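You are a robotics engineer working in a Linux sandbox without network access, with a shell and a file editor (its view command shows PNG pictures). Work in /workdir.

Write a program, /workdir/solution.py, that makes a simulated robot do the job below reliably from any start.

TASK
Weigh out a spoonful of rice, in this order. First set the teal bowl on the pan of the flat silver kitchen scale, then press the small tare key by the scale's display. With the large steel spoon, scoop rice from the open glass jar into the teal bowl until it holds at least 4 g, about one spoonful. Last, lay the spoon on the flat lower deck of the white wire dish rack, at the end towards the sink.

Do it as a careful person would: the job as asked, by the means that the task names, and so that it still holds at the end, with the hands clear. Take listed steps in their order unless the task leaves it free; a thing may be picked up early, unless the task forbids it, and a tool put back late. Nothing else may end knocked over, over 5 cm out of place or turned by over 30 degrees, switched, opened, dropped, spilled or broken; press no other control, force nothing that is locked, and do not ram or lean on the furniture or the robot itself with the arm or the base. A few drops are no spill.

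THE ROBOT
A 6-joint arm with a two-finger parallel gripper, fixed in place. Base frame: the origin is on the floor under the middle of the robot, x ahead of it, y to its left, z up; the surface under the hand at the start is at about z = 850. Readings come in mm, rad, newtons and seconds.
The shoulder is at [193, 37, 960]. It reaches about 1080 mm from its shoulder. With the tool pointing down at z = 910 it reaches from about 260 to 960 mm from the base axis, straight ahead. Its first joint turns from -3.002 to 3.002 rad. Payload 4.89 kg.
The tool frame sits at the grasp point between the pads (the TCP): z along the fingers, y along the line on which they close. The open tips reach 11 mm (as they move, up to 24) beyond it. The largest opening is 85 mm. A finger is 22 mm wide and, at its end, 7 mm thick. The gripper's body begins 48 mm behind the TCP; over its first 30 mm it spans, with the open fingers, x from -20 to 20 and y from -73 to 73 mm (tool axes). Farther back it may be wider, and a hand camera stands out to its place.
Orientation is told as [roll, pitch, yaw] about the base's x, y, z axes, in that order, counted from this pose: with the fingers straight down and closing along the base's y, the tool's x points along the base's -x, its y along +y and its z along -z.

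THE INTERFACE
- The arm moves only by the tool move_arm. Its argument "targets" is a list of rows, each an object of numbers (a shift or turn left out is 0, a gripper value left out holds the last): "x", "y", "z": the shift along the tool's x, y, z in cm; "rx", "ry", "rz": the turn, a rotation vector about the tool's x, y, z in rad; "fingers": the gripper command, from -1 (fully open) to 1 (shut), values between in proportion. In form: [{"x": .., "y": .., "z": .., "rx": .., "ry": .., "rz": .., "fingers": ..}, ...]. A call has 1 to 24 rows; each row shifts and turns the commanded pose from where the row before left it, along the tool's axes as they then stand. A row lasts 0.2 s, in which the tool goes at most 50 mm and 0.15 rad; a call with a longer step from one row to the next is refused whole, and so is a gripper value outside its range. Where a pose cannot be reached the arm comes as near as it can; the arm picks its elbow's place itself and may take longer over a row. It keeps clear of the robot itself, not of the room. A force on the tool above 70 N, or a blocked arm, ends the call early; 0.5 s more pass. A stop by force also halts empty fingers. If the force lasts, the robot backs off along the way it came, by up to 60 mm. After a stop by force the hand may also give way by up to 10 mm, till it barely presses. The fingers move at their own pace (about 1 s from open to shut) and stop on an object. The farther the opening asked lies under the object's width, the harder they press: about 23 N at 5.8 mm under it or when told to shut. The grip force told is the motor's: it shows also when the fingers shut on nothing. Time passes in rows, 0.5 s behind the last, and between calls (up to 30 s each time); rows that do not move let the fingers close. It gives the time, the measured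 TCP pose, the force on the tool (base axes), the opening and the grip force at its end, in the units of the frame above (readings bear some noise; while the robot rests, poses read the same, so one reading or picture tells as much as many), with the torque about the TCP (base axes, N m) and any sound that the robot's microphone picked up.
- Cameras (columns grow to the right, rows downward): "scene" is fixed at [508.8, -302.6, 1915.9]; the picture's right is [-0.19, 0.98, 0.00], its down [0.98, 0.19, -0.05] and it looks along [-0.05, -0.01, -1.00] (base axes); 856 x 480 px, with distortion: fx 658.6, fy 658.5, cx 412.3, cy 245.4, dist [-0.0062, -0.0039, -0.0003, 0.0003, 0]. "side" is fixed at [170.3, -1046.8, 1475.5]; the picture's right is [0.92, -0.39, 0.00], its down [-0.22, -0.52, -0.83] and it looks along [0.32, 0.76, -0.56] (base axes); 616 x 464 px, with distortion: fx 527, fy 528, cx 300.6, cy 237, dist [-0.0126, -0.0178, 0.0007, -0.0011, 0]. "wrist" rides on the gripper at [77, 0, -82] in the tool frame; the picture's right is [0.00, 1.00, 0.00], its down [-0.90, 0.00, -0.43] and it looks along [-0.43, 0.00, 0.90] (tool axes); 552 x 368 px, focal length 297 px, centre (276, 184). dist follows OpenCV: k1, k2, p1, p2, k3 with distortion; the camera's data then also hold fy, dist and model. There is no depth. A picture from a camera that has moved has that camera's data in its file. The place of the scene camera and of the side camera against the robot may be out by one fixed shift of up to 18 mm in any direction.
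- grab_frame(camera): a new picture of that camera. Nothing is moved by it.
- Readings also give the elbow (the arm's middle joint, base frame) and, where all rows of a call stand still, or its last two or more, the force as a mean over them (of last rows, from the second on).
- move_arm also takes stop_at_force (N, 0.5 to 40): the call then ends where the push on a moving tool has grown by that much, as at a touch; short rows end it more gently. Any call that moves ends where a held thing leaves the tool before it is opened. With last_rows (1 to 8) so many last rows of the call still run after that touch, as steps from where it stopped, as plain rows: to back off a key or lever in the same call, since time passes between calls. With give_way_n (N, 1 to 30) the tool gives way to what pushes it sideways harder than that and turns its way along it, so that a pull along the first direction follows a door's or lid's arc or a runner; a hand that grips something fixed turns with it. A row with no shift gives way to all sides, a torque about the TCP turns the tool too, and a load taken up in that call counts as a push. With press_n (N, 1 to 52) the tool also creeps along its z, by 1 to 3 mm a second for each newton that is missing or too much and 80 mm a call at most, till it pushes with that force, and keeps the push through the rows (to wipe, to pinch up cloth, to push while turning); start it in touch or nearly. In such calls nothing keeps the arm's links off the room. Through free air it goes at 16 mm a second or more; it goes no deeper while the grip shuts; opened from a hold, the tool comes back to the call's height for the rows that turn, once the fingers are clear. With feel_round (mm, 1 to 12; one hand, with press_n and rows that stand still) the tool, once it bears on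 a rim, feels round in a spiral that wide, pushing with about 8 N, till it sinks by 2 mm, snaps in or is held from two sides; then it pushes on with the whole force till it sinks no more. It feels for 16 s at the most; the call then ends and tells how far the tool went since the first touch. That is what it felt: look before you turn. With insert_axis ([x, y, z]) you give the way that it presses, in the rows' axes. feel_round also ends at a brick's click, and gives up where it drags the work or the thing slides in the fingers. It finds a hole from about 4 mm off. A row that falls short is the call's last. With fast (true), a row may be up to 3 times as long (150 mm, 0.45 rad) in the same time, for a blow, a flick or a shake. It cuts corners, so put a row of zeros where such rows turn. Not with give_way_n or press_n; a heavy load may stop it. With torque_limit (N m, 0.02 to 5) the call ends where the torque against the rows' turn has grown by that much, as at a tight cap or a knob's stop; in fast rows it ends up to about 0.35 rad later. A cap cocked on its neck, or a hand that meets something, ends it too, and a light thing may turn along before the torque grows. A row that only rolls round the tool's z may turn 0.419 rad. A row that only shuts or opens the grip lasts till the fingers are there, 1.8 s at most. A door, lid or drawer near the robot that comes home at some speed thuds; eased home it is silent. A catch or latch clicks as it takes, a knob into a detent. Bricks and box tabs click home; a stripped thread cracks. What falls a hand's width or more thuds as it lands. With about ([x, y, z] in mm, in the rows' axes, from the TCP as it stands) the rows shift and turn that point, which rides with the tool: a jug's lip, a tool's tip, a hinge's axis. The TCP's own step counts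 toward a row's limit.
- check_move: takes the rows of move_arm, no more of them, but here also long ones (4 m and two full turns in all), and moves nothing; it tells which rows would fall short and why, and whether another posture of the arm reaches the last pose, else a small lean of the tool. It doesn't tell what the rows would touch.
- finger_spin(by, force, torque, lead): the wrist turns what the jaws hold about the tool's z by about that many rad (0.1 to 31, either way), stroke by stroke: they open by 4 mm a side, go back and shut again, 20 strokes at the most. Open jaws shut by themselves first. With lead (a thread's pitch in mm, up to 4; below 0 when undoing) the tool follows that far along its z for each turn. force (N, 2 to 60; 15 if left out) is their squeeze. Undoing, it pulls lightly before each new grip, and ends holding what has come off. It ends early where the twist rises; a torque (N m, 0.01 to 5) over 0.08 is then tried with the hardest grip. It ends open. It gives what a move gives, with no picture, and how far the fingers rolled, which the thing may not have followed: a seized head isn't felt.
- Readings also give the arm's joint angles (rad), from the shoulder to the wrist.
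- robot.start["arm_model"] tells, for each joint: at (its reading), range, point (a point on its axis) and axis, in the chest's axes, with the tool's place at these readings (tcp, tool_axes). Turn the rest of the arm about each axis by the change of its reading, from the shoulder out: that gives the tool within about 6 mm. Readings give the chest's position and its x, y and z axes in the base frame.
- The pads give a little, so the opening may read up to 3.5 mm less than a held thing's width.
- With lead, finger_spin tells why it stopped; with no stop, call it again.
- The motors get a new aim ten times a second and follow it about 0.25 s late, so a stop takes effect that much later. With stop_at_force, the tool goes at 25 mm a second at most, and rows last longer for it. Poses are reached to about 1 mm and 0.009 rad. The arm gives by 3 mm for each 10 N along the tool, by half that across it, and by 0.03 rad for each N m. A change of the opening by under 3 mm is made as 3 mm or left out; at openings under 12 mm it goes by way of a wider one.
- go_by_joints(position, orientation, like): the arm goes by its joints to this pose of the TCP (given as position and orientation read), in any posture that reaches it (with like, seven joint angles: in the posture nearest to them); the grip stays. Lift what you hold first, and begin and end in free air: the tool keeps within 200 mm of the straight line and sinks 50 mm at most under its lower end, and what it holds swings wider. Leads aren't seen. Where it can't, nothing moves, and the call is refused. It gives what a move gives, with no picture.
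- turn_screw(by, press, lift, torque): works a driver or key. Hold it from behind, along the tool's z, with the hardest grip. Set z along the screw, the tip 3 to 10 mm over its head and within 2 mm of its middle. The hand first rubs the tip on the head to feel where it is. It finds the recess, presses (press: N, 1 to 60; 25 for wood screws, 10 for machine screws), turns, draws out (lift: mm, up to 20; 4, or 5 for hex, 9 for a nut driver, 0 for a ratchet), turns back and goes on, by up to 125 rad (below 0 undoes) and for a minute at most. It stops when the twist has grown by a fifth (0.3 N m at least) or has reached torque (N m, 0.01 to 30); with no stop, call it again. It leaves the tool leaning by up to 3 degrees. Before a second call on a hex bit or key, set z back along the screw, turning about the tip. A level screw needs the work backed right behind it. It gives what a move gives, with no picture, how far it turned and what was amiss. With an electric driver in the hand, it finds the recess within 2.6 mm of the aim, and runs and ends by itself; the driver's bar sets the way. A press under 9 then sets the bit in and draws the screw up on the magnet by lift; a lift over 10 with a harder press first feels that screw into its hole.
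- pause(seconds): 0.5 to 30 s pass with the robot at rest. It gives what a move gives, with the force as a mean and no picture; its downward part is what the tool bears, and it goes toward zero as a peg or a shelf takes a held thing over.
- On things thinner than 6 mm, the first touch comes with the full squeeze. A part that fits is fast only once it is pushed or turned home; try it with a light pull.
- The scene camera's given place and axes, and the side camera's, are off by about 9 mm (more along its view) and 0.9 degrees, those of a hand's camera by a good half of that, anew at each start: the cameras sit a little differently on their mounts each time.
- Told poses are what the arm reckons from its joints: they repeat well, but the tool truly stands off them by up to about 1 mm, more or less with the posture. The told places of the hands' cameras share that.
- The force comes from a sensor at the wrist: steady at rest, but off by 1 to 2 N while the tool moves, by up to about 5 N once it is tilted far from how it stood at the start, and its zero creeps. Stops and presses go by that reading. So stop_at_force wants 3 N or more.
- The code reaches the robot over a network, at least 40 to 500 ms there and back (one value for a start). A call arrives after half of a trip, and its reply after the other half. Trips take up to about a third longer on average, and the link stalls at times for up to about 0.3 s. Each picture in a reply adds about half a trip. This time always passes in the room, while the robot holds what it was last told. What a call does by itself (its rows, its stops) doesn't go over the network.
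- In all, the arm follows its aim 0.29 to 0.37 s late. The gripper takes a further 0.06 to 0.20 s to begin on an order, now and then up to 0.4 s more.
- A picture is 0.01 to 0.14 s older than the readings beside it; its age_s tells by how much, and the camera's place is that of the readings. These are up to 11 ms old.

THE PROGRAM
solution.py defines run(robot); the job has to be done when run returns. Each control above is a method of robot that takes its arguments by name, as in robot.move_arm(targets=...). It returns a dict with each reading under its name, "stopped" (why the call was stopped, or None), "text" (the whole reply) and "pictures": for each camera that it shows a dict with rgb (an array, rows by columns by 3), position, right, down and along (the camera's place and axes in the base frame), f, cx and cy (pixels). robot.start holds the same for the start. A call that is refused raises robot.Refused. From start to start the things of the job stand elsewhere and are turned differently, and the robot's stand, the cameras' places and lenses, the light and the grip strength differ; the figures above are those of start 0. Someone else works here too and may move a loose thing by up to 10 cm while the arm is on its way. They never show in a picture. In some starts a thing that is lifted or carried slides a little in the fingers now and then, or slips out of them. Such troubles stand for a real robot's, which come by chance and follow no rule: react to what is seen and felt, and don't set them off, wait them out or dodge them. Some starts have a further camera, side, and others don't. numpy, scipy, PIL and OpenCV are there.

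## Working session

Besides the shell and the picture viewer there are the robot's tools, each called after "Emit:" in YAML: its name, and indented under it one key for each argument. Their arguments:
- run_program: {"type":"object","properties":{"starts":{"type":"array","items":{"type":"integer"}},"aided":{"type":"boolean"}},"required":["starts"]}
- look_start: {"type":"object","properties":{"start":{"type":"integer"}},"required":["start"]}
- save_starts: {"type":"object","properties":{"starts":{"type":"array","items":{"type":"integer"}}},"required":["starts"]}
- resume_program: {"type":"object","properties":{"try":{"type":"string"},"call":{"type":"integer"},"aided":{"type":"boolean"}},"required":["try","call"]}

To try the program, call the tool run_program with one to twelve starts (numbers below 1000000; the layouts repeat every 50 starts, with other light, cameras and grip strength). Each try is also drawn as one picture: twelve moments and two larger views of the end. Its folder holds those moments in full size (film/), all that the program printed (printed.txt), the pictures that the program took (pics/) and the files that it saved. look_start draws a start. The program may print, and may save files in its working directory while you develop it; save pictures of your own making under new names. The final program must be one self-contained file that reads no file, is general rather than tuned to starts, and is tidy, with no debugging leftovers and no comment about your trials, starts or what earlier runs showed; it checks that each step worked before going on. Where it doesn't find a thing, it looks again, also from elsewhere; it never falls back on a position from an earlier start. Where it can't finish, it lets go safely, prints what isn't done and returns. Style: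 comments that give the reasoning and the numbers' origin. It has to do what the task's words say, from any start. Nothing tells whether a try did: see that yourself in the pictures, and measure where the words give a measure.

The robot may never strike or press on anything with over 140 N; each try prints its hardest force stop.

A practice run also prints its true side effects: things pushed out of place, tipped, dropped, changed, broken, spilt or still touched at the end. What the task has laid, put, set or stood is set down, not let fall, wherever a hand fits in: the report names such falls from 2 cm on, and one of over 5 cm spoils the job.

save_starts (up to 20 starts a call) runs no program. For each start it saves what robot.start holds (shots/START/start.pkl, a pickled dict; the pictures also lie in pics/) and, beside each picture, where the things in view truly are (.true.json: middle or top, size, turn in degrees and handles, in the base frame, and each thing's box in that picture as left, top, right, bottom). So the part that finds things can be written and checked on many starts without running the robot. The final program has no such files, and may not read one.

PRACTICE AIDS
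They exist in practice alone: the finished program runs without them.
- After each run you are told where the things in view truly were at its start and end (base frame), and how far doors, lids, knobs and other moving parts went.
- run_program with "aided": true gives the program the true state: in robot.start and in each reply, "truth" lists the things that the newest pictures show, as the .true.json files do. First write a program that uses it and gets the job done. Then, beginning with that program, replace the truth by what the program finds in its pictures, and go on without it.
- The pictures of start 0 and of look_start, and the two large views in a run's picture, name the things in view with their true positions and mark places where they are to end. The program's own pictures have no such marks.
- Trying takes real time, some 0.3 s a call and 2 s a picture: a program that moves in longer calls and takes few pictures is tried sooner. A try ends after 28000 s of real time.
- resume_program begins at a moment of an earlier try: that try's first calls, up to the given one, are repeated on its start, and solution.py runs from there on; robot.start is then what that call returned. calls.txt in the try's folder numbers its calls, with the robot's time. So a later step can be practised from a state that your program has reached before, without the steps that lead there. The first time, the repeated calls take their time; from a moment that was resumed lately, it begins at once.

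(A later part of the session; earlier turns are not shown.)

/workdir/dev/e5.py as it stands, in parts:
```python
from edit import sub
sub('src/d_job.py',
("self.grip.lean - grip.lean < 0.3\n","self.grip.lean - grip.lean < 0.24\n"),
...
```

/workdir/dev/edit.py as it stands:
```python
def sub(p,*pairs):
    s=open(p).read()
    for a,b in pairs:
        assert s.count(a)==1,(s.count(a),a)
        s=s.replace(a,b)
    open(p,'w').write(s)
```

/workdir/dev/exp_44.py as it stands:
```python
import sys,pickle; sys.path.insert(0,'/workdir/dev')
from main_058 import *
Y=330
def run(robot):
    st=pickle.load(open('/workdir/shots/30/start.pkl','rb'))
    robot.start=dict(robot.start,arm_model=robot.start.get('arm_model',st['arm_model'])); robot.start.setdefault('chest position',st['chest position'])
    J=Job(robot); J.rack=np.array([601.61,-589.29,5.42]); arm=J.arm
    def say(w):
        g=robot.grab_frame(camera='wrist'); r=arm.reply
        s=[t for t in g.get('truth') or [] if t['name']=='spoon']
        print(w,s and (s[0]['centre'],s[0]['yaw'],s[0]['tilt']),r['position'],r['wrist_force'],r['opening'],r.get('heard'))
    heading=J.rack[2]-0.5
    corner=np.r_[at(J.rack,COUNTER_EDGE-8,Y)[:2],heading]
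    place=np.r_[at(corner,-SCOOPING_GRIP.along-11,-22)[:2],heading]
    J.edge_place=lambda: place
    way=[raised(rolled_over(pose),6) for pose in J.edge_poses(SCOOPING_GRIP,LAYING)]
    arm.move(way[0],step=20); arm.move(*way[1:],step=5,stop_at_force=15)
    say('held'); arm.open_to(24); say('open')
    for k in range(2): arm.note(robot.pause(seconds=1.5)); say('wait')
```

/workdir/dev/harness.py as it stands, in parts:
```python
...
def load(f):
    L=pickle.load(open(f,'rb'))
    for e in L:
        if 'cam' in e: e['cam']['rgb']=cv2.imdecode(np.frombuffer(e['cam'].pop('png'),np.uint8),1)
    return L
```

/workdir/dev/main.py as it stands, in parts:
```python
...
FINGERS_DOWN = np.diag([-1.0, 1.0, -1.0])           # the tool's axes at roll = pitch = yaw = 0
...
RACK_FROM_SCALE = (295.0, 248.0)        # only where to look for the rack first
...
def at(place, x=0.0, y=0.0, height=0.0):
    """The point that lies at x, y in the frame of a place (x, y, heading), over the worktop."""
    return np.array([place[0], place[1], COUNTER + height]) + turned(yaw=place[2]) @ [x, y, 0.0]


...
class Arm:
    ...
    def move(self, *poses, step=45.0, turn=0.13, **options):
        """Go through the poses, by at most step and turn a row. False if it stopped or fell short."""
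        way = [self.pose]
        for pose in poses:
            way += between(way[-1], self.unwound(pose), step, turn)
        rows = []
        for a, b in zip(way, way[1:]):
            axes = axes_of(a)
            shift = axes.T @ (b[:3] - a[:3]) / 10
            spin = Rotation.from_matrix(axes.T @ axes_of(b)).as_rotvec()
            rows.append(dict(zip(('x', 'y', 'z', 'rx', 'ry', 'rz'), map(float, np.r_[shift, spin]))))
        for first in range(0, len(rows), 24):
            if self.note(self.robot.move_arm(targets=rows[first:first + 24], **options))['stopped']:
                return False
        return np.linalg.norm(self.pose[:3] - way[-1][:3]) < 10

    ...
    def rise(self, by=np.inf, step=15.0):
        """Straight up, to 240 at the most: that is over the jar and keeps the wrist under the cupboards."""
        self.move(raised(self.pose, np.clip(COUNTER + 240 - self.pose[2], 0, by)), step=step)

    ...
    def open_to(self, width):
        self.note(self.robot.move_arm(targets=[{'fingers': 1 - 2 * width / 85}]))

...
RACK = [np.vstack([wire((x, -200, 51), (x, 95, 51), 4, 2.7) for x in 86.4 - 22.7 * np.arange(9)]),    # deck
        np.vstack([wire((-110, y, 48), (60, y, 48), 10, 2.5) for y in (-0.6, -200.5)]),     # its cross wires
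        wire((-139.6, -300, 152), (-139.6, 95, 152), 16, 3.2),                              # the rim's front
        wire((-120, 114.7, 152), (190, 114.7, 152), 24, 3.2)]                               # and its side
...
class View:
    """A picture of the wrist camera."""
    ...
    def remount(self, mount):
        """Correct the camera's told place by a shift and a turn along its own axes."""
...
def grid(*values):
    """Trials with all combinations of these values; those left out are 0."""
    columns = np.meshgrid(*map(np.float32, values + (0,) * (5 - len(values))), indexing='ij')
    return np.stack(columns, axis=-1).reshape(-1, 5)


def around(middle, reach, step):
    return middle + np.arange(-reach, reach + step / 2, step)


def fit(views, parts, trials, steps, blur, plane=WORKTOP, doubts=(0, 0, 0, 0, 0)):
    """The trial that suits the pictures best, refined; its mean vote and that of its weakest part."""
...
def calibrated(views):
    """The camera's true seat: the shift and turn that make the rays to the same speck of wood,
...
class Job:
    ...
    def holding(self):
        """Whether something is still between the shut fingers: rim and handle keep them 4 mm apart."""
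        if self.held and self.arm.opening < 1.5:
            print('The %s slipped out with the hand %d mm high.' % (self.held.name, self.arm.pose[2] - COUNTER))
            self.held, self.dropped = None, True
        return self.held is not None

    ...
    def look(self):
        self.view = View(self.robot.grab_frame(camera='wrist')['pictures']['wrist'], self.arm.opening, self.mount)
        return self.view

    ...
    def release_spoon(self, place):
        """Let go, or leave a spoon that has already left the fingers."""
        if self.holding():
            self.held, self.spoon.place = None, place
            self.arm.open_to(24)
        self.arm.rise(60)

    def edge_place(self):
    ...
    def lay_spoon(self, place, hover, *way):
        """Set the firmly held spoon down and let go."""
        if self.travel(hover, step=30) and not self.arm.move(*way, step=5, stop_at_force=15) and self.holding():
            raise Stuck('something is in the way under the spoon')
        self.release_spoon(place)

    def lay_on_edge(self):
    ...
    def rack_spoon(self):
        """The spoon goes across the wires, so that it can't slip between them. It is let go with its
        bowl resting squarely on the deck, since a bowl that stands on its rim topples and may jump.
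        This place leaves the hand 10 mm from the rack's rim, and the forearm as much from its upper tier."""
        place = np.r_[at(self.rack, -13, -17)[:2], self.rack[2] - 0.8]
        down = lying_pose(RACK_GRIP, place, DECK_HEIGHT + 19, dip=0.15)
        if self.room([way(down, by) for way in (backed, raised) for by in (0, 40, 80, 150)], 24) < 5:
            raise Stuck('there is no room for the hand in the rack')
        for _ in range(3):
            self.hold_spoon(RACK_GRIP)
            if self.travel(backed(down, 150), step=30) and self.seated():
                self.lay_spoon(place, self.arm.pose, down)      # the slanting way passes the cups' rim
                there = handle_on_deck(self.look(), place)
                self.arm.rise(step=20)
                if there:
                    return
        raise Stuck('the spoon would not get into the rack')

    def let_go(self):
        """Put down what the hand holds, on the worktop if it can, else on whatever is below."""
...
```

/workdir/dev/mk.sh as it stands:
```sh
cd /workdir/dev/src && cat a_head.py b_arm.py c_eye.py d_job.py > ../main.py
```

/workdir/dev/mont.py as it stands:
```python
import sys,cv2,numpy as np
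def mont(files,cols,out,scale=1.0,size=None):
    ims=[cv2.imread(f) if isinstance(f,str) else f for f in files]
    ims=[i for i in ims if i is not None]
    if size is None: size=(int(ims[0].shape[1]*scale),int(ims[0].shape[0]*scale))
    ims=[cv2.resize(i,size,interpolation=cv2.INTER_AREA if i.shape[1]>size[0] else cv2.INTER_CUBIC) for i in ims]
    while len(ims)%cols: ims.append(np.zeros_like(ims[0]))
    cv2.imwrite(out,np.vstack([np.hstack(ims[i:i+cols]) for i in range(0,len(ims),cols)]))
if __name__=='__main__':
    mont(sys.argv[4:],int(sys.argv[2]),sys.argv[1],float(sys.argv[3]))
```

View /workdir/runs/062_start44/film.png

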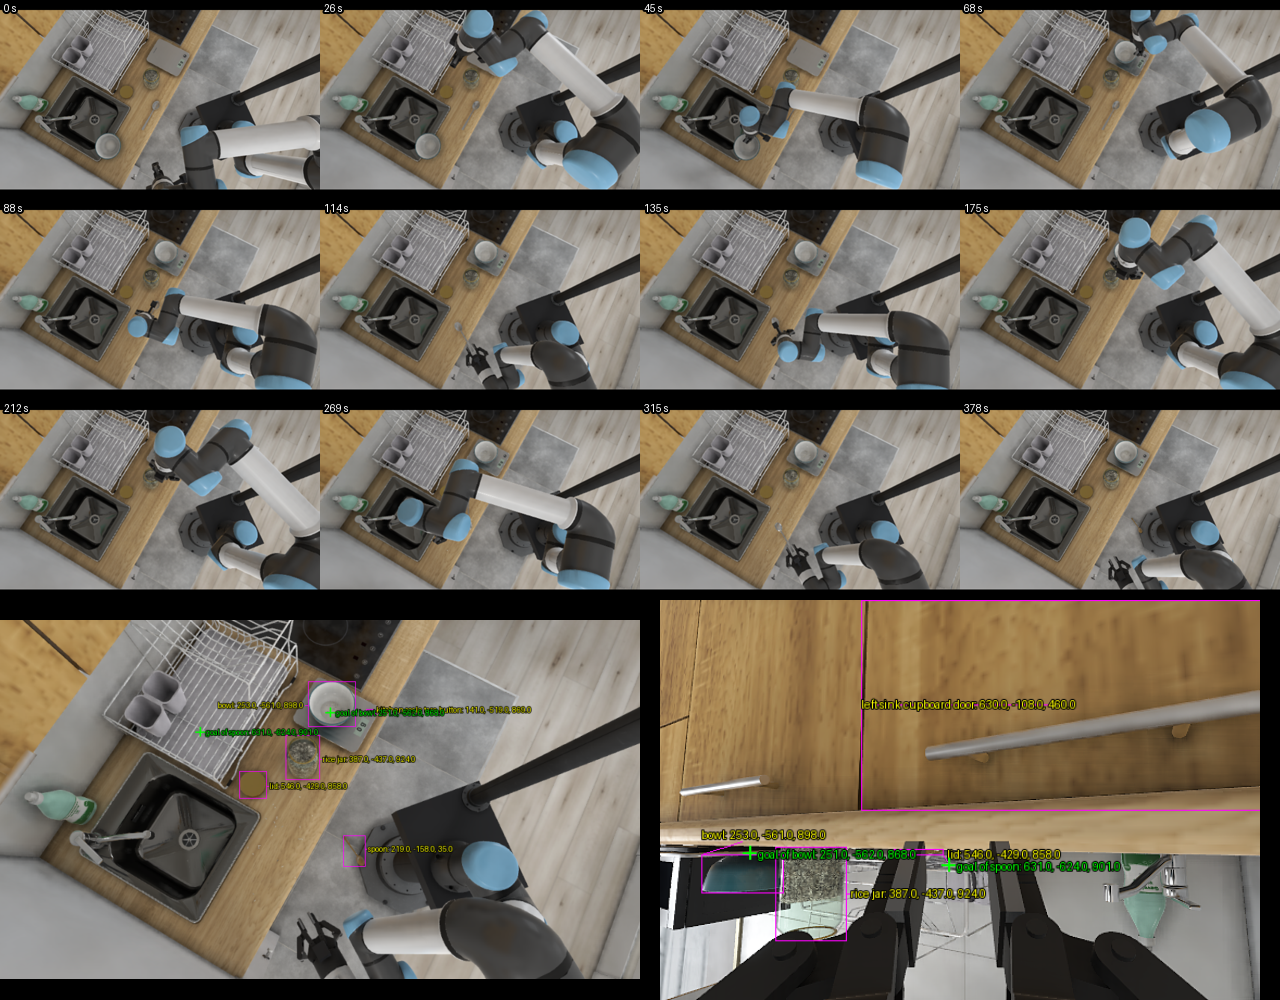

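```bash
cd /workdir/dev; cat > t_44b.py <<'E'
import json,cv2,numpy as np,sys
from main import *
np.set_printoptions(precision=3,suppress=True)
D='/workdir/runs/058_start44/pics/'
def V(n,op,m):
    j=json.load(open(D+'%03d_wrist.json'%n)); j['rgb']=cv2.imread(D+'%03d_wrist.png'%n)[...,::-1].copy(); return View(j,op,m)
for ns in ((3,6,8,11,13,16,18,21,23),):
    for n in ns: v=V(n,85,np.zeros(6)); print(n,v.tool[0],Rotation.from_matrix(v.tool[1]@FINGERS_DOWN).as_euler('xyz'))
for ns in ((6,8,11,13,16,18),(8,11,13,16,18,21)):
    vs=[V(n,85,np.zeros(6)) for n in ns]
    m=calibrated(vs)
    for v in vs: v.remount(m)
    sc=np.array([251,-562,np.radians(-49)]); rack=np.r_[at(sc,*RACK_FROM_SCALE)[:2],sc[2]]
    trials = grid(*(around(*axis) for axis in zip(rack, (140, 140, 0.12), (3, 3, 0.02))))
    print(ns,m,fit(vs[-2:],RACK,trials,(3,3,0.02,0,0),1.5))
E
python3 t_44b.py; sed -i 's/\[601.61,-589.29,5.42\]/[630.5,-623.5,-0.862]/; s/^Y=330/Y=310/' exp_44.py; cp exp_44.py ../solution.py
```

```text
3 [ 419.338   24.556 1189.772] [-0.    -0.053  0.063]
6 [ 379.462 -179.302 1190.144] [ 0.001 -0.045 -0.443]
8 [ 246.492 -339.209 1191.184] [-0.004 -0.052 -0.942]
11 [ 353.353 -394.29  1111.137] [-0.002 -0.001 -2.251]
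13 [ 259.382 -522.157 1125.541] [ 0.001  0.353 -0.847]
16 [ 322.604 -427.378 1118.818] [-0.004  0.103  0.55 ]
18 [ 453.661 -350.309 1125.966] [ 0.003  0.35  -0.844]
21 [ 425.319 -472.369 1180.387] [ 0.002 -0.294 -0.846]
23 [ 515.675 -393.511 1180.297] [-0.001 -0.305 -0.855]
(6, 8, 11, 13, 16, 18) [ 2.542  0.529  5.166 -0.001 -0.01   0.002] (array([ 601.564, -589.236,   -0.864,    0.   ,    0.   ]), np.float64(0.13937951789961922), np.float64(0.0))
(8, 11, 13, 16, 18, 21) [ 2.505  0.414  5.048 -0.002 -0.01   0.001] (array([ 630.075, -622.561,   -0.859,    0.   ,    0.   ]), np.float64(0.42888220813539296), np.float64(0.3926894187927246))
```

Emit:
resume_program:
  try: "058_start44"
  call: 200
  aided: true

```text
start 44: the program ran to its end; ended at 377 s after 11 calls; force stops 0; side effects: none; picture: runs/063_start44/film.png
truly, at the start (base frame, mm): bowl middle [727.0, -171.0, 880.0], turned -52.0 degrees; kitchen scale pan top [251.0, -562.0, 868.0], turned -139.0 degrees; kitchen scale tare button middle [141.0, -519.0, 869.0], slid to -0.0 (shut 0.0, open 2.0); spoon middle [460.0, -253.0, 853.0], turned -139.0 degrees; rice jar middle [387.0, -437.0, 924.0], turned 7.0 degrees; dish rack top [631.0, -624.0, 901.0], turned -139.0 degrees
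truly, at the end (base frame, mm): bowl middle [253.0, -561.0, 898.0], turned -50.0 degrees; kitchen scale pan top [251.0, -562.0, 868.0], turned -139.0 degrees; kitchen scale tare button middle [141.0, -519.0, 869.0], slid to -0.0 (shut 0.0, open 2.0); spoon middle [557.0, -124.0, 853.0], turned -80.0 degrees; rice jar middle [387.0, -437.0, 924.0], turned 7.0 degrees; dish rack top [631.0, -624.0, 901.0], turned -139.0 degrees; lid middle [546.0, -429.0, 858.0], turned 131.0 degrees; left sink cupboard door middle [630.0, -108.0, 460.0], turned to 0.0 degrees (shut 0.0, open 88.0)
truly, parts that move: kitchen scale tare button slides from 0 (shut) to 2 (open) mm: -0 at the start, -0 to -0 on the way, -0 at the end; left sink cupboard door turns from 0 (shut) to 88 (open) degrees: 0 at the start, 0 to 0 on the way, 0 at the end
held ([555.0, -123.0, 857.0], -78.0, 8) [540.9, -54.9, 867.0] [1.6, 0.7, 1.3] 12.0 None
open ([557.0, -124.0, 853.0], -80.0, 0) [540.8, -54.8, 865.6] [1.2, 1.1, -0.7] 24.0 None
wait ([557.0, -124.0, 853.0], -80.0, 0) [540.8, -54.8, 865.6] [1.4, 1.0, -0.9] 24.0 None
wait ([557.0, -124.0, 853.0], -80.0, 0) [540.8, -54.8, 865.6] [1.1, 1.3, -0.8] 24.0 None
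```

```bash
cd /workdir/dev; sed -i 's/^Y=310/Y=280/' exp_44.py; cp exp_44.py ../solution.py
```

```text
(no output)
```

Emit:
resume_program:
  try: "058_start44"
  call: 200
  aided: true

```text
start 44: the program ran to its end; ended at 378 s after 11 calls; force stops 0; side effects: none; picture: runs/064_start44/film.png
truly, at the start (base frame, mm): bowl middle [727.0, -171.0, 880.0], turned -52.0 degrees; kitchen scale pan top [251.0, -562.0, 868.0], turned -139.0 degrees; kitchen scale tare button middle [141.0, -519.0, 869.0], slid to -0.0 (shut 0.0, open 2.0); spoon middle [460.0, -253.0, 853.0], turned -139.0 degrees; rice jar middle [387.0, -437.0, 924.0], turned 7.0 degrees; dish rack top [631.0, -624.0, 901.0], turned -139.0 degrees
truly, at the end (base frame, mm): bowl middle [253.0, -561.0, 898.0], turned -50.0 degrees; kitchen scale pan top [251.0, -562.0, 868.0], turned -139.0 degrees; kitchen scale tare button middle [141.0, -519.0, 869.0], slid to -0.0 (shut 0.0, open 2.0); spoon middle [532.0, -142.0, 853.0], turned -78.0 degrees; rice jar middle [387.0, -437.0, 924.0], turned 7.0 degrees; dish rack top [631.0, -624.0, 901.0], turned -139.0 degrees; lid middle [546.0, -429.0, 858.0], turned 131.0 degrees; left sink cupboard door middle [630.0, -108.0, 460.0], turned to 0.0 degrees (shut 0.0, open 88.0)
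truly, parts that move: kitchen scale tare button slides from 0 (shut) to 2 (open) mm: -0 at the start, -0 to -0 on the way, -0 at the end; left sink cupboard door turns from 0 (shut) to 88 (open) degrees: 0 at the start, 0 to 0 on the way, 0 at the end
held ([532.0, -142.0, 854.0], -78.0, 2) [517.8, -73.8, 866.6] [1.1, 0.7, 1.7] 12.0 None
open ([532.0, -142.0, 853.0], -78.0, 0) [517.7, -73.7, 865.6] [1.6, 1.0, -1.1] 24.0 None
wait ([532.0, -142.0, 853.0], -78.0, 0) [517.7, -73.7, 865.6] [1.6, 1.3, -0.9] 24.0 None
wait ([532.0, -142.0, 853.0], -78.0, 0) [517.7, -73.7, 865.6] [1.3, 1.5, -0.9] 24.0 None
```

```bash
cd /workdir/dev; python3 - <<'E'
from edit import sub
sub('src/d_job.py',
('''        """Let go, or leave a spoon that has already left the fingers."""
        if self.holding():
            self.held, self.spoon.place = None, place
            self.arm.open_to(24)
        self.arm.rise(60)
''','''        """Let go and rise. False if the spoon had already left the fingers."""
        held = self.holding()
        if held:
            self.held, self.spoon.place = None, place
            self.arm.open_to(24)
        self.arm.rise(60)
        return held
'''),
('''        """Set the firmly held spoon down and let go."""''','''        """Set the firmly held spoon down and let go. False if it slipped out on the way."""'''),
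('''under the spoon')
        self.release_spoon(place)
''','''under the spoon')
        return self.release_spoon(place)
'''),
('''                self.lay_spoon(place, self.arm.pose, down)      # the slanting way passes the cups' rim
''','''                laid = self.lay_spoon(place, self.arm.pose, down)       # the slanting way passes the cups' rim
'''),
('''                if there:
                    return
''','''                if there:
                    if not laid:        # fishing it off the wires again would only risk a second fall
                        print('The spoon lies in its place on the deck, but it fell there and was not set down.')
                    return
'''))
E
sh mk.sh; awk 'length>120' main.py; python3 fake.py "[0,1]" "range(2)" | tail -8; cp main.py main_065.py; cp main.py ../solution.py; ls ../runs | sed 's/.*start//' | sort -n | uniq | tr '\n' ' '
```

```text
0 0 None Done. 544 (-3, 'trial/run/tare/touch') {'miss scale': 1, 'miss spoon': 1, 'miss jar': 1, 'take': 7, 'fd': 5}
1 0 None Done. 379 (-3, 'trial/run/tare/touch') {'miss scale': 1, 'miss spoon': 1, 'take': 4}
0 1 (np.str_('spoon'), array([-97., 350.])) Done. 401 (-3, 'trial/run/tare/touch') {'miss scale': 1, 'miss spoon': 1, 'take': 4, 'fd': 2}
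1 1 (np.str_('jar'), array([-36., 182.])) Done. 340 (-3, 'trial/run/tare/touch') {'miss scale': 1, 'miss spoon': 1, 'take': 3}
0 1 2 3 4 5 6 7 8 9 10 11 12 13 14 15 16 17 18 19 20 21 22 23 24 25 26 27 28 29 30 31 32 33 34 35 36 37 38 39 40 41 42 43 44 45 46 47 48 49 50 51 53 54 55 56 57 58 59 60 61 62 63 64 65 66 67 68 69 100 101 102 103 105 106 107 108 110 112 113 114 119 121 126 130 133 134 150 153 166 168 172 173 177 179 181 185 187 189 
```

Emit:
run_program:
  starts: [200,201,202,203,204,205,206,207,208,209]

```text
start 200: the program ran to its end; ended at 291 s after 142 calls; force stops 0; side effects: none; picture: runs/065_start200/film.png
truly, at the start (base frame, mm): bowl middle [608.0, -102.0, 880.0], turned -50.0 degrees; kitchen scale pan top [318.0, -572.0, 868.0], turned -129.0 degrees; kitchen scale tare button middle [202.0, -549.0, 869.0], slid to -0.0 (shut 0.0, open 2.0); spoon middle [417.0, -266.0, 853.0], turned 67.0 degrees; rice jar middle [459.0, -430.0, 924.0], turned 37.0 degrees; dish rack top [703.0, -566.0, 901.0], turned -129.0 degrees; lid middle [584.0, -390.0, 858.0], turned 141.0 degrees; kitchen scale middle [304.0, -561.0, 859.0], turned -129.0 degrees
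truly, at the end (base frame, mm): bowl middle [318.0, -572.0, 898.0], turned -50.0 degrees; kitchen scale pan top [318.0, -572.0, 868.0], turned -129.0 degrees; kitchen scale tare button middle [202.0, -549.0, 869.0], slid to -0.0 (shut 0.0, open 2.0); spoon middle [680.0, -569.0, 905.0], turned -85.0 degrees; rice jar middle [459.0, -430.0, 924.0], turned 37.0 degrees; dish rack top [703.0, -566.0, 901.0], turned -129.0 degrees; cutlery cup middle [800.0, -629.0, 948.0], turned -129.0 degrees; dish rack middle [663.0, -662.0, 988.0], turned -129.0 degrees; lid middle [584.0, -390.0, 858.0], turned 141.0 degrees; drip tray middle [663.0, -662.0, 869.0], turned -129.0 degrees; tap spout middle [978.0, -293.0, 902.0], turned to 0.0 degrees (shut -28.0, open 28.0); kitchen scale middle [304.0, -561.0, 859.0], turned -129.0 degrees; washing-up liquid middle [1075.0, -392.0, 963.0], turned -129.0 degrees; kitchen tap middle [1035.0, -287.0, 943.0], turned to -0.0 degrees (shut 0.0, open 28.0)
truly, parts that move: kitchen scale tare button slides from 0 (shut) to 2 (open) mm: -0 at the start, -0 to 2 on the way, -0 at the end; hob power key slides from 0 (shut) to 2 (open) mm: -0 at the start, -0 to -0 on the way, -0 at the end; back ring key slides from 0 (shut) to 2 (open) mm: -0 at the start, -0 to -0 on the way, -0 at the end; front ring key slides from 0 (shut) to 2 (open) mm: -0 at the start, -0 to -0 on the way, -0 at the end; hob minus key slides from 0 (shut) to 2 (open) mm: -0 at the start, -0 to -0 on the way, -0 at the end; tap spout turns from -28 (shut) to 28 (open) degrees: 0 at the start, 0 to 0 on the way, 0 at the end; left sink cupboard door turns from 0 (shut) to 88 (open) degrees: 0 at the start, 0 to 0 on the way, 0 at the end; hob plus key slides from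 0 (shut) to 2 (open) mm: -0 at the start, -0 to -0 on the way, -0 at the end
The scale shows 2 g.
The scale shows 4 g.
The scale shows 5 g.
Done.

start 201: the program ran to its end; ended at 486 s after 191 calls; force stops 0; side effects: none; picture: runs/065_start201/film.png
truly, at the start (base frame, mm): bowl middle [646.0, -97.0, 880.0], turned 64.0 degrees; kitchen scale pan top [228.0, -562.0, 868.0], turned -138.0 degrees; kitchen scale tare button middle [117.0, -522.0, 869.0], slid to -0.0 (shut 0.0, open 2.0); spoon middle [450.0, -267.0, 853.0], turned -173.0 degrees; rice jar middle [417.0, -466.0, 924.0], turned -44.0 degrees; dish rack top [610.0, -612.0, 901.0], turned -138.0 degrees; lid middle [519.0, -421.0, 858.0], turned 132.0 degrees
truly, at the end (base frame, mm): bowl middle [228.0, -563.0, 898.0], turned 60.0 degrees; kitchen scale pan top [228.0, -562.0, 868.0], turned -138.0 degrees; kitchen scale tare button middle [117.0, -522.0, 869.0], slid to -0.0 (shut 0.0, open 2.0); spoon middle [589.0, -613.0, 905.0], turned -93.0 degrees; rice jar middle [417.0, -466.0, 924.0], turned -44.0 degrees; dish rack top [610.0, -612.0, 901.0], turned -138.0 degrees; cutlery cup middle [696.0, -689.0, 948.0], turned -138.0 degrees; dish rack middle [556.0, -702.0, 988.0], turned -138.0 degrees; lid middle [519.0, -421.0, 858.0], turned 132.0 degrees; drip tray middle [556.0, -702.0, 869.0], turned -138.0 degrees; tap spout middle [922.0, -383.0, 902.0], turned to 0.0 degrees (shut -28.0, open 28.0); kitchen scale middle [216.0, -548.0, 859.0], turned -138.0 degrees; washing-up liquid middle [1004.0, -495.0, 963.0], turned -138.0 degrees; kitchen tap middle [980.0, -386.0, 943.0], turned to -0.0 degrees (shut 0.0, open 28.0)
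truly, parts that move: kitchen scale tare button slides from 0 (shut) to 2 (open) mm: -0 at the start, -0 to 1.6 on the way, -0 at the end; hob power key slides from 0 (shut) to 2 (open) mm: -0 at the start, -0 to -0 on the way, -0 at the end; back ring key slides from 0 (shut) to 2 (open) mm: -0 at the start, -0 to -0 on the way, -0 at the end; front ring key slides from 0 (shut) to 2 (open) mm: -0 at the start, -0 to -0 on the way, -0 at the end; hob minus key slides from 0 (shut) to 2 (open) mm: -0 at the start, -0 to -0 on the way, -0 at the end; tap spout turns from -28 (shut) to 28 (open) degrees: 0 at the start, 0 to 0 on the way, 0 at the end; hob plus key slides from 0 (shut) to 2 (open) mm: -0 at the start, -0 to -0 on the way, -0 at the end; cutlery drawer slides from 0 (shut) to 350 (open) mm: 0 at the start, 0 to 0 on the way, 0 at the end
The scale shows 0 g.
The scale shows 2 g.
The scale shows 3 g.
The scale shows 3 g.
The scale shows 4 g.
The scale shows 5 g.
Done.

start 202: the program ran to its end; ended at 350 s after 192 calls; force stops 0; side effects: none; picture: runs/065_start202/film.png
truly, at the start (base frame, mm): bowl middle [642.0, -41.0, 880.0], turned -151.0 degrees; kitchen scale pan top [311.0, -533.0, 868.0], turned -130.0 degrees; kitchen scale tare button middle [196.0, -508.0, 869.0], slid to -0.0 (shut 0.0, open 2.0); spoon middle [475.0, -230.0, 853.0], turned 168.0 degrees; rice jar middle [459.0, -456.0, 924.0], turned -38.0 degrees; dish rack top [696.0, -535.0, 901.0], turned -130.0 degrees; hob power key middle [206.0, -638.0, 856.0], slid to -0.0 (shut 0.0, open 2.0); kitchen scale middle [297.0, -521.0, 859.0], turned -130.0 degrees; back ring key middle [170.0, -680.0, 856.0], slid to -0.0 (shut 0.0, open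 2.0); front ring key middle [135.0, -722.0, 856.0], slid to -0.0 (shut 0.0, open 2.0); hob minus key middle [99.0, -764.0, 856.0], slid to -0.0 (shut 0.0, open 2.0)
truly, at the end (base frame, mm): bowl middle [312.0, -532.0, 898.0], turned -145.0 degrees; kitchen scale pan top [311.0, -533.0, 868.0], turned -130.0 degrees; kitchen scale tare button middle [196.0, -508.0, 869.0], slid to -0.0 (shut 0.0, open 2.0); spoon middle [676.0, -537.0, 905.0], turned -86.0 degrees; rice jar middle [459.0, -456.0, 924.0], turned -38.0 degrees; dish rack top [696.0, -535.0, 901.0], turned -130.0 degrees; cutlery cup middle [792.0, -600.0, 948.0], turned -130.0 degrees; dish rack middle [655.0, -631.0, 988.0], turned -130.0 degrees; lid middle [582.0, -356.0, 858.0], turned 140.0 degrees; drip tray middle [655.0, -631.0, 869.0], turned -130.0 degrees; tap spout middle [977.0, -269.0, 902.0], turned to 0.0 degrees (shut -28.0, open 28.0); kitchen scale middle [297.0, -521.0, 859.0], turned -130.0 degrees; washing-up liquid middle [1072.0, -369.0, 963.0], turned -130.0 degrees; kitchen tap middle [1035.0, -264.0, 943.0], turned to -0.0 degrees (shut 0.0, open 28.0)
truly, parts that move: kitchen scale tare button slides from 0 (shut) to 2 (open) mm: -0 at the start, -0 to 1.3 on the way, -0 at the end; hob power key slides from 0 (shut) to 2 (open) mm: -0 at the start, -0 to -0 on the way, -0 at the end; back ring key slides from 0 (shut) to 2 (open) mm: -0 at the start, -0 to -0 on the way, -0 at the end; front ring key slides from 0 (shut) to 2 (open) mm: -0 at the start, -0 to -0 on the way, -0 at the end; hob minus key slides from 0 (shut) to 2 (open) mm: -0 at the start, -0 to -0 on the way, -0 at the end; tap spout turns from -28 (shut) to 28 (open) degrees: 0 at the start,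 0 to 0 on the way, 0 at the end; kitchen tap turns from 0 (shut) to 28 (open) degrees: -0 at the start, -0 to -0 on the way, -0 at the end; hob plus key slides from 0 (shut) to 2 (open) mm: -0 at the start, -0 to -0 on the way, -0 at the end
The scale shows 2 g.
The scale shows 4 g.
The scale shows 4 g.
The scale shows 5 g.
Done.

start 203: the program ran to its end; ended at 372 s after 201 calls; force stops 0; side effects: none; picture: runs/065_start203/film.png
truly, at the start (base frame, mm): bowl middle [730.0, -63.0, 880.0], turned 76.0 degrees; kitchen scale pan top [340.0, -555.0, 868.0], turned -131.0 degrees; kitchen scale tare button middle [226.0, -528.0, 869.0], slid to -0.0 (shut 0.0, open 2.0); spoon middle [487.0, -260.0, 853.0], turned 39.0 degrees; rice jar middle [508.0, -422.0, 924.0], turned 46.0 degrees; dish rack top [726.0, -564.0, 901.0], turned -131.0 degrees
truly, at the end (base frame, mm): bowl middle [341.0, -555.0, 898.0], turned 77.0 degrees; kitchen scale pan top [340.0, -555.0, 868.0], turned -131.0 degrees; kitchen scale tare button middle [226.0, -528.0, 869.0], slid to -0.0 (shut 0.0, open 2.0); spoon middle [704.0, -568.0, 905.0], turned -88.0 degrees; rice jar middle [508.0, -422.0, 924.0], turned 46.0 degrees; dish rack top [726.0, -564.0, 901.0], turned -131.0 degrees; cutlery cup middle [820.0, -632.0, 948.0], turned -131.0 degrees; dish rack middle [682.0, -659.0, 988.0], turned -131.0 degrees; lid middle [614.0, -384.0, 858.0], turned 139.0 degrees; drip tray middle [682.0, -659.0, 869.0], turned -131.0 degrees; tap spout middle [1011.0, -303.0, 902.0], turned to 0.0 degrees (shut -28.0, open 28.0); kitchen scale middle [327.0, -544.0, 859.0], turned -131.0 degrees; washing-up liquid middle [1104.0, -405.0, 963.0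], turned -131.0 degrees; kitchen tap middle [1069.0, -300.0, 943.0], turned to -0.0 degrees (shut 0.0, open 28.0)
truly, parts that move: kitchen scale tare button slides from 0 (shut) to 2 (open) mm: -0 at the start, -0 to 2 on the way, -0 at the end; hob power key slides from 0 (shut) to 2 (open) mm: -0 at the start, -0 to -0 on the way, -0 at the end; back ring key slides from 0 (shut) to 2 (open) mm: -0 at the start, -0 to -0 on the way, -0 at the end; front ring key slides from 0 (shut) to 2 (open) mm: -0 at the start, -0 to -0 on the way, -0 at the end; hob minus key slides from 0 (shut) to 2 (open) mm: -0 at the start, -0 to -0 on the way, -0 at the end; tap spout turns from -28 (shut) to 28 (open) degrees: 0 at the start, 0 to 0 on the way, 0 at the end; kitchen tap turns from 0 (shut) to 28 (open) degrees: -0 at the start, -0 to -0 on the way, -0 at the end; left sink cupboard door turns from 0 (shut) to 88 (open) degrees: 0 at the start, 0 to 0 on the way, 0 at the end
The scale shows 2 g.
The scale shows 3 g.
The scale shows 4 g.
The scale shows 6 g.
The spoon slipped out with the hand 44 mm high.
The spoon slipped out with the hand 30 mm high.
Done.

start 204: the program ran to its end; ended at 342 s after 164 calls; force stops 0; side effects: none; picture: runs/065_start204/film.png
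truly, at the start (base frame, mm): bowl middle [591.0, -130.0, 880.0], turned -118.0 degrees; kitchen scale pan top [218.0, -536.0, 868.0], turned -140.0 degrees; kitchen scale tare button middle [109.0, -491.0, 869.0], slid to -0.0 (shut 0.0, open 2.0); spoon middle [431.0, -229.0, 853.0], turned -140.0 degrees; rice jar middle [321.0, -369.0, 924.0], turned 175.0 degrees; dish rack top [597.0, -603.0, 901.0], turned -140.0 degrees; lid middle [514.0, -408.0, 858.0], turned 130.0 degrees; kitchen scale middle [206.0, -522.0, 859.0], turned -140.0 degrees; dish rack middle [540.0, -690.0, 988.0], turned -140.0 degrees
truly, at the end (base frame, mm): bowl middle [217.0, -536.0, 898.0], turned -119.0 degrees; kitchen scale pan top [218.0, -536.0, 868.0], turned -140.0 degrees; kitchen scale tare button middle [109.0, -491.0, 869.0], slid to -0.0 (shut 0.0, open 2.0); spoon middle [574.0, -600.0, 905.0], turned -96.0 degrees; rice jar middle [321.0, -369.0, 924.0], turned 175.0 degrees; dish rack top [597.0, -603.0, 901.0], turned -140.0 degrees; cutlery cup middle [680.0, -684.0, 948.0], turned -140.0 degrees; dish rack middle [540.0, -690.0, 988.0], turned -140.0 degrees; lid middle [514.0, -408.0, 858.0], turned 130.0 degrees; drip tray middle [540.0, -690.0, 869.0], turned -140.0 degrees; tap spout middle [919.0, -388.0, 902.0], turned to 0.0 degrees (shut -28.0, open 28.0); kitchen scale middle [206.0, -522.0, 859.0], turned -140.0 degrees; washing-up liquid middle [996.0, -503.0, 963.0], turned -140.0 degrees; kitchen tap middle [977.0, -393.0, 943.0], turned to -0.0 degrees (shut 0.0, open 28.0)
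truly, parts that move: kitchen scale tare button slides from 0 (shut) to 2 (open) mm: -0 at the start, -0 to 2 on the way, -0 at the end; hob power key slides from 0 (shut) to 2 (open) mm: -0 at the start, -0 to -0 on the way, -0 at the end; back ring key slides from 0 (shut) to 2 (open) mm: -0 at the start, -0 to -0 on the way, -0 at the end; front ring key slides from 0 (shut) to 2 (open) mm: -0 at the start, -0 to -0 on the way, -0 at the end; hob minus key slides from 0 (shut) to 2 (open) mm: -0 at the start, -0 to -0 on the way, -0 at the end; tap spout turns from -28 (shut) to 28 (open) degrees: 0 at the start, 0 to 0 on the way, 0 at the end; hob plus key slides from 0 (shut) to 2 (open) mm: -0 at the start, -0 to -0 on the way, -0 at the end; left sink cupboard door turns from 0 (shut) to 88 (open) degrees: 0 at the start, 0 to 0 on the way, 0 at the end
The scale shows 2 g.
The scale shows 3 g.
The scale shows 4 g.
The scale shows 5 g.
Done.

start 205: the program ran to its end; ended at 212 s after 126 calls; force stops 0; side effects: spoon was dropped, not set down; spoon was let fall 16 cm into its place; picture: runs/065_start205/film.png
truly, at the start (base frame, mm): bowl middle [704.0, -119.0, 880.0], turned -123.0 degrees; kitchen scale pan top [263.0, -576.0, 868.0], turned -140.0 degrees; kitchen scale tare button middle [155.0, -532.0, 869.0], slid to -0.0 (shut 0.0, open 2.0); spoon middle [477.0, -270.0, 853.0], turned -140.0 degrees; rice jar middle [440.0, -485.0, 924.0], turned -162.0 degrees; dish rack top [643.0, -643.0, 901.0], turned -140.0 degrees; kitchen scale middle [252.0, -562.0, 859.0], turned -140.0 degrees; hob power key middle [142.0, -662.0, 856.0], slid to -0.0 (shut 0.0, open 2.0); back ring key middle [100.0, -697.0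, 856.0], slid to -0.0 (shut 0.0, open 2.0)
truly, at the end (base frame, mm): bowl middle [266.0, -577.0, 898.0], turned -127.0 degrees; kitchen scale pan top [263.0, -576.0, 868.0], turned -140.0 degrees; kitchen scale tare button middle [155.0, -532.0, 869.0], slid to -0.0 (shut 0.0, open 2.0); spoon middle [518.0, -142.0, 853.0], turned -52.0 degrees; rice jar middle [440.0, -485.0, 924.0], turned -162.0 degrees; dish rack top [643.0, -643.0, 901.0], turned -140.0 degrees; lid middle [560.0, -448.0, 858.0], turned 130.0 degrees; kitchen scale middle [252.0, -562.0, 859.0], turned -140.0 degrees; dish rack middle [585.0, -731.0, 988.0], turned -140.0 degrees
truly, parts that move: kitchen scale tare button slides from 0 (shut) to 2 (open) mm: -0 at the start, -0 to 2 on the way, -0 at the end; hob power key slides from 0 (shut) to 2 (open) mm: -0 at the start, -0 to -0 on the way, -0 at the end; back ring key slides from 0 (shut) to 2 (open) mm: -0 at the start, -0 to -0 on the way, -0 at the end; front ring key slides from 0 (shut) to 2 (open) mm: -0 at the start, -0 to -0 on the way, -0 at the end; hob minus key slides from 0 (shut) to 2 (open) mm: -0 at the start, -0 to -0 on the way, -0 at the end; tap spout turns from -28 (shut) to 28 (open) degrees: 0 at the start, 0 to 0 on the way, 0 at the end; left sink cupboard door turns from 0 (shut) to 88 (open) degrees: 0 at the start, 0 to 0 on the way, 0 at the end; cutlery drawer slides from 0 (shut) to 350 (open) mm: 0 at the start, 0 to 0 on the way, 0 at the end
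The spoon slipped out with the hand 30 mm high.
The spoon slipped out with the hand 30 mm high.
The spoon slipped out with the hand 198 mm high.
Not done: scooping the rice, laying the spoon in the rack (the spoon is nowhere in sight).

start 206: the program ran to its end; ended at 500 s after 221 calls; force stops 0; side effects: none; picture: runs/065_start206/film.png
truly, at the start (base frame, mm): bowl middle [643.0, -82.0, 880.0], turned 7.0 degrees; kitchen scale pan top [346.0, -569.0, 868.0], turned -129.0 degrees; kitchen scale tare button middle [230.0, -547.0, 869.0], slid to -0.0 (shut 0.0, open 2.0); spoon middle [465.0, -272.0, 853.0], turned 61.0 degrees; rice jar middle [503.0, -473.0, 924.0], turned -16.0 degrees; dish rack top [731.0, -559.0, 901.0], turned -129.0 degrees; lid middle [611.0, -384.0, 858.0], turned 141.0 degrees
truly, at the end (base frame, mm): bowl middle [345.0, -569.0, 898.0], turned 10.0 degrees; kitchen scale pan top [346.0, -569.0, 868.0], turned -129.0 degrees; kitchen scale tare button middle [230.0, -547.0, 869.0], slid to -0.0 (shut 0.0, open 2.0); spoon middle [709.0, -563.0, 905.0], turned -85.0 degrees; rice jar middle [503.0, -473.0, 924.0], turned -16.0 degrees; dish rack top [731.0, -559.0, 901.0], turned -129.0 degrees; cutlery cup middle [828.0, -622.0, 948.0], turned -129.0 degrees; dish rack middle [692.0, -656.0, 988.0], turned -129.0 degrees; lid middle [611.0, -384.0, 858.0], turned 141.0 degrees; drip tray middle [692.0, -656.0, 869.0], turned -129.0 degrees; tap spout middle [1004.0, -285.0, 902.0], turned to 0.0 degrees (shut -28.0, open 28.0); kitchen scale middle [332.0, -558.0, 859.0], turned -129.0 degrees; washing-up liquid middle [1102.0, -382.0, 963.0], turned -129.0 degrees; kitchen tap middle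 [1061.0, -278.0, 943.0], turned to -0.0 degrees (shut 0.0, open 28.0)
truly, parts that move: kitchen scale tare button slides from 0 (shut) to 2 (open) mm: -0 at the start, -0 to 2 on the way, -0 at the end; hob power key slides from 0 (shut) to 2 (open) mm: -0 at the start, -0 to -0 on the way, -0 at the end; back ring key slides from 0 (shut) to 2 (open) mm: -0 at the start, -0 to -0 on the way, -0 at the end; front ring key slides from 0 (shut) to 2 (open) mm: -0 at the start, -0 to -0 on the way, -0 at the end; hob minus key slides from 0 (shut) to 2 (open) mm: -0 at the start, -0 to -0 on the way, -0 at the end; tap spout turns from -28 (shut) to 28 (open) degrees: 0 at the start, 0 to 0 on the way, 0 at the end; left sink cupboard door turns from 0 (shut) to 88 (open) degrees: 0 at the start, 0 to 0 on the way, 0 at the end; hob plus key slides from 0 (shut) to 2 (open) mm: -0 at the start, -0 to -0 on the way, -0 at the end
The scale shows 0 g.
The scale shows 0 g.
The scale shows 0 g.
The scale shows 2 g.
The scale shows 3 g.
The scale shows 4 g.
The scale shows 5 g.
Done.

start 207: the program ran to its end; ended at 353 s after 175 calls; force stops 0; side effects: none; picture: runs/065_start207/film.png
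truly, at the start (base frame, mm): bowl middle [689.0, -96.0, 880.0], turned 149.0 degrees; kitchen scale pan top [296.0, -519.0, 868.0], turned -134.0 degrees; kitchen scale tare button middle [183.0, -487.0, 869.0], slid to -0.0 (shut 0.0, open 2.0); spoon middle [421.0, -248.0, 853.0], turned 65.0 degrees; rice jar middle [451.0, -445.0, 924.0], turned 14.0 degrees; dish rack top [681.0, -545.0, 901.0], turned -134.0 degrees; kitchen scale middle [283.0, -507.0, 859.0], turned -134.0 degrees; hob power key middle [185.0, -618.0, 856.0], slid to -0.0 (shut 0.0, open 2.0); lid middle [577.0, -360.0, 858.0], turned 136.0 degrees
truly, at the end (base frame, mm): bowl middle [296.0, -518.0, 898.0], turned 149.0 degrees; kitchen scale pan top [296.0, -519.0, 868.0], turned -134.0 degrees; kitchen scale tare button middle [183.0, -487.0, 869.0], slid to -0.0 (shut 0.0, open 2.0); spoon middle [660.0, -547.0, 905.0], turned -90.0 degrees; rice jar middle [451.0, -445.0, 924.0], turned 14.0 degrees; dish rack top [681.0, -545.0, 901.0], turned -134.0 degrees; cutlery cup middle [772.0, -616.0, 948.0], turned -134.0 degrees; dish rack middle [633.0, -638.0, 988.0], turned -134.0 degrees; lid middle [577.0, -360.0, 858.0], turned 136.0 degrees; drip tray middle [633.0, -638.0, 869.0], turned -134.0 degrees; tap spout middle [977.0, -296.0, 902.0], turned to 0.0 degrees (shut -28.0, open 28.0); washing-up liquid middle [1066.0, -402.0, 963.0], turned -134.0 degrees; kitchen scale middle [283.0, -507.0, 859.0], turned -134.0 degrees; kitchen tap middle [1035.0, -295.0, 943.0], turned to -0.0 degrees (shut 0.0, open 28.0)
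truly, parts that move: kitchen scale tare button slides from 0 (shut) to 2 (open) mm: -0 at the start, -0 to 1.6 on the way, -0 at the end; hob power key slides from 0 (shut) to 2 (open) mm: -0 at the start, -0 to -0 on the way, -0 at the end; back ring key slides from 0 (shut) to 2 (open) mm: -0 at the start, -0 to -0 on the way, -0 at the end; front ring key slides from 0 (shut) to 2 (open) mm: -0 at the start, -0 to -0 on the way, -0 at the end; hob minus key slides from 0 (shut) to 2 (open) mm: -0 at the start, -0 to -0 on the way, -0 at the end; tap spout turns from -28 (shut) to 28 (open) degrees: 0 at the start, 0 to 0 on the way, 0 at the end; kitchen tap turns from 0 (shut) to 28 (open) degrees: -0 at the start, -0 to -0 on the way, -0 at the end; left sink cupboard door turns from 0 (shut) to 88 (open) degrees: 0 at the start, 0 to 0 on the way, 0 at the end
The scale shows 0 g.
The scale shows 0 g.
The scale shows 2 g.
The scale shows 3 g.
The scale shows 5 g.
Done.

start 208: the program ran to its end; ended at 506 s after 231 calls; force stops 0; side effects: none; picture: runs/065_start208/film.png
truly, at the start (base frame, mm): bowl middle [610.0, -155.0, 880.0], turned -178.0 degrees; kitchen scale pan top [170.0, -564.0, 868.0], turned -138.0 degrees; kitchen scale tare button middle [59.0, -524.0, 869.0], slid to -0.0 (shut 0.0, open 2.0); spoon middle [385.0, -279.0, 853.0], turned -133.0 degrees; rice jar middle [289.0, -434.0, 924.0], turned -80.0 degrees; dish rack top [551.0, -618.0, 901.0], turned -138.0 degrees; lid middle [462.0, -425.0, 858.0], turned 132.0 degrees; kitchen scale middle [158.0, -551.0, 859.0], turned -138.0 degrees
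truly, at the end (base frame, mm): bowl middle [168.0, -564.0, 898.0], turned -177.0 degrees; kitchen scale pan top [170.0, -564.0, 868.0], turned -138.0 degrees; kitchen scale tare button middle [59.0, -524.0, 869.0], slid to -0.0 (shut 0.0, open 2.0); spoon middle [529.0, -616.0, 905.0], turned -94.0 degrees; rice jar middle [289.0, -434.0, 924.0], turned -80.0 degrees; dish rack top [551.0, -618.0, 901.0], turned -138.0 degrees; cutlery cup middle [637.0, -695.0, 948.0], turned -138.0 degrees; dish rack middle [497.0, -707.0, 988.0], turned -138.0 degrees; lid middle [462.0, -425.0, 858.0], turned 132.0 degrees; drip tray middle [497.0, -707.0, 869.0], turned -138.0 degrees; tap spout middle [865.0, -391.0, 902.0], turned to 0.0 degrees (shut -28.0, open 28.0); kitchen scale middle [158.0, -551.0, 859.0], turned -138.0 degrees; washing-up liquid middle [946.0, -503.0, 963.0], turned -138.0 degrees; kitchen tap middle [923.0, -394.0, 943.0], turned to -0.0 degrees (shut 0.0, open 28.0)
truly, parts that move: kitchen scale tare button slides from 0 (shut) to 2 (open) mm: -0 at the start, -0 to 1.2 on the way, -0 at the end; hob power key slides from 0 (shut) to 2 (open) mm: -0 at the start, -0 to -0 on the way, -0 at the end; back ring key slides from 0 (shut) to 2 (open) mm: -0 at the start, -0 to -0 on the way, -0 at the end; front ring key slides from 0 (shut) to 2 (open) mm: -0 at the start, -0 to -0 on the way, -0 at the end; hob minus key slides from 0 (shut) to 2 (open) mm: -0 at the start, -0 to -0 on the way, -0 at the end; tap spout turns from -28 (shut) to 28 (open) degrees: 0 at the start, 0 to 0 on the way, 0 at the end; kitchen tap turns from 0 (shut) to 28 (open) degrees: -0 at the start, -0 to -0 on the way, -0 at the end; left sink cupboard door turns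 from 0 (shut) to 88 (open) degrees: 0 at the start, 0 to 0 on the way, 0 at the end
The scale shows 0 g.
The scale shows 2 g.
The scale shows 3 g.
The scale shows 3 g.
The scale shows 3 g.
The scale shows 4 g.
The scale shows 4 g.
The scale shows 6 g.
Done.

start 209: the program ran to its end; ended at 319 s after 155 calls; force stops 0; side effects: none; picture: runs/065_start209/film.png
truly, at the start (base frame, mm): bowl middle [617.0, -239.0, 880.0], turned -37.0 degrees; kitchen scale pan top [217.0, -619.0, 868.0], turned -138.0 degrees; kitchen scale tare button middle [107.0, -578.0, 869.0], slid to -0.0 (shut 0.0, open 2.0); spoon middle [458.0, -343.0, 853.0], turned -162.0 degrees; rice jar middle [375.0, -554.0, 924.0], turned 94.0 degrees; dish rack top [598.0, -675.0, 901.0], turned -138.0 degrees; kitchen scale middle [205.0, -606.0, 859.0], turned -138.0 degrees; lid middle [510.0, -482.0, 858.0], turned 132.0 degrees
truly, at the end (base frame, mm): bowl middle [219.0, -619.0, 898.0], turned -37.0 degrees; kitchen scale pan top [217.0, -619.0, 868.0], turned -138.0 degrees; kitchen scale tare button middle [107.0, -578.0, 869.0], slid to -0.0 (shut 0.0, open 2.0); spoon middle [578.0, -676.0, 905.0], turned -94.0 degrees; rice jar middle [375.0, -554.0, 924.0], turned 94.0 degrees; dish rack top [598.0, -675.0, 901.0], turned -138.0 degrees; cutlery cup middle [684.0, -753.0, 948.0], turned -138.0 degrees; dish rack middle [544.0, -764.0, 988.0], turned -138.0 degrees; lid middle [510.0, -482.0, 858.0], turned 132.0 degrees; drip tray middle [544.0, -764.0, 869.0], turned -138.0 degrees; tap spout middle [914.0, -450.0, 902.0], turned to 0.0 degrees (shut -28.0, open 28.0); kitchen scale middle [205.0, -606.0, 859.0], turned -138.0 degrees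; washing-up liquid middle [994.0, -563.0, 963.0], turned -138.0 degrees; kitchen tap middle [971.0, -454.0, 943.0], turned to -0.0 degrees (shut 0.0, open 28.0)
truly, parts that move: kitchen scale tare button slides from 0 (shut) to 2 (open) mm: -0 at the start, -0 to 1.6 on the way, -0 at the end; hob power key slides from 0 (shut) to 2 (open) mm: -0 at the start, -0 to -0 on the way, -0 at the end; back ring key slides from 0 (shut) to 2 (open) mm: -0 at the start, -0 to -0 on the way, -0 at the end; front ring key slides from 0 (shut) to 2 (open) mm: -0 at the start, -0 to -0 on the way, -0 at the end; hob minus key slides from 0 (shut) to 2 (open) mm: -0 at the start, -0 to -0 on the way, -0 at the end; tap spout turns from -28 (shut) to 28 (open) degrees: 0 at the start, 0 to 0 on the way, 0 at the end; kitchen tap turns from 0 (shut) to 28 (open) degrees: -0 at the start, -0 to -0 on the way, -0 at the end; hob plus key slides from 0 (shut) to 2 (open) mm: -0 at the start, -0 to -0 on the way, -0 at the end
The scale shows 0 g.
The scale shows 3 g.
The scale shows 4 g.
The scale shows 5 g.
Done.
```

```bash
cd /workdir; ls runs/065_start205/pics | grep png | tr '\n' ' '; echo; sed -n 52,110p runs/065_start205/calls.txt | sed 's/ s / /; s/move_arm/m/; s/grab_frame/G/' | tr '\n' ';'; cd dev; cat > lab.py <<'E'
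import sys,glob,cv2
from mont import mont
run,a,b,cols,sc=sys.argv[1],int(sys.argv[2]),int(sys.argv[3]),int(sys.argv[4]),float(sys.argv[5])
ims=[]
for f in sorted(glob.glob(f'/workdir/runs/{run}/pics/*wrist.png')):
    n=int(f.split('/')[-1][:3])
    if a<=n<=b: im=cv2.imread(f); cv2.putText(im,str(n),(5,25),0,0.9,(0,255,0),2); ims.append(im)
mont(ims,cols,'m1.png',sc)
E
python3 lab.py 065_start205 60 999 5 0.7
```

```text
000_scene.png 000_side.png 000_wrist.png 003_wrist.png 006_wrist.png 008_wrist.png 011_wrist.png 013_wrist.png 016_wrist.png 018_wrist.png 021_wrist.png 024_wrist.png 028_wrist.png 035_wrist.png 044_wrist.png 048_wrist.png 050_wrist.png 056_wrist.png 057_wrist.png 060_wrist.png 064_wrist.png 069_wrist.png 071_wrist.png 075_wrist.png 080_wrist.png 086_wrist.png 089_wrist.png 094_wrist.png 100_wrist.png 104_wrist.png 108_wrist.png 117_wrist.png 119_wrist.png 123_wrist.png 126_wrist.png 133_wrist.png 136_wrist.png 138_wrist.png 140_wrist.png 142_wrist.png 145_wrist.png 147_wrist.png 149_wrist.png 152_wrist.png 
52 91.8 m;53 94.4 m;54 95.5 m;55 95.7 G;56 98.2 m;57 98.4 G;58 100.1 m;59 101.7 m;60 101.9 G;61 103.9 m;62 106.7 m;63 107.7 m;64 107.9 G;65 110.5 m;66 111.5 m;67 113.5 m;68 115.2 m;69 115.4 G;70 117.3 m;71 118.8 m;72 119.0 G;73 121.0 m;74 123.6 m;75 124.6 m;76 124.8 G;77 127.0 m;78 128.1 m;79 130.1 m;80 131.7 m;81 131.9 G;82 133.8 m;83 135.5 m;84 135.7 G;85 137.6 m;86 140.1 m;87 141.1 m;88 141.3 G;89 143.6 m;90 144.6 m;91 147.9 m;92 148.9 m;93 150.3 m;94 151.9 m;95 152.2 G;96 156.4 m;97 156.7 G;98 158.6 m;99 163.0 m;100 163.2 G;101 164.9 m;102 166.9 m;103 167.1 G;104 168.6 m;105 170.2 m;106 171.7 m;107 173.5 m;108 176.0 m;109 176.2 G;110 182.0 m;
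```

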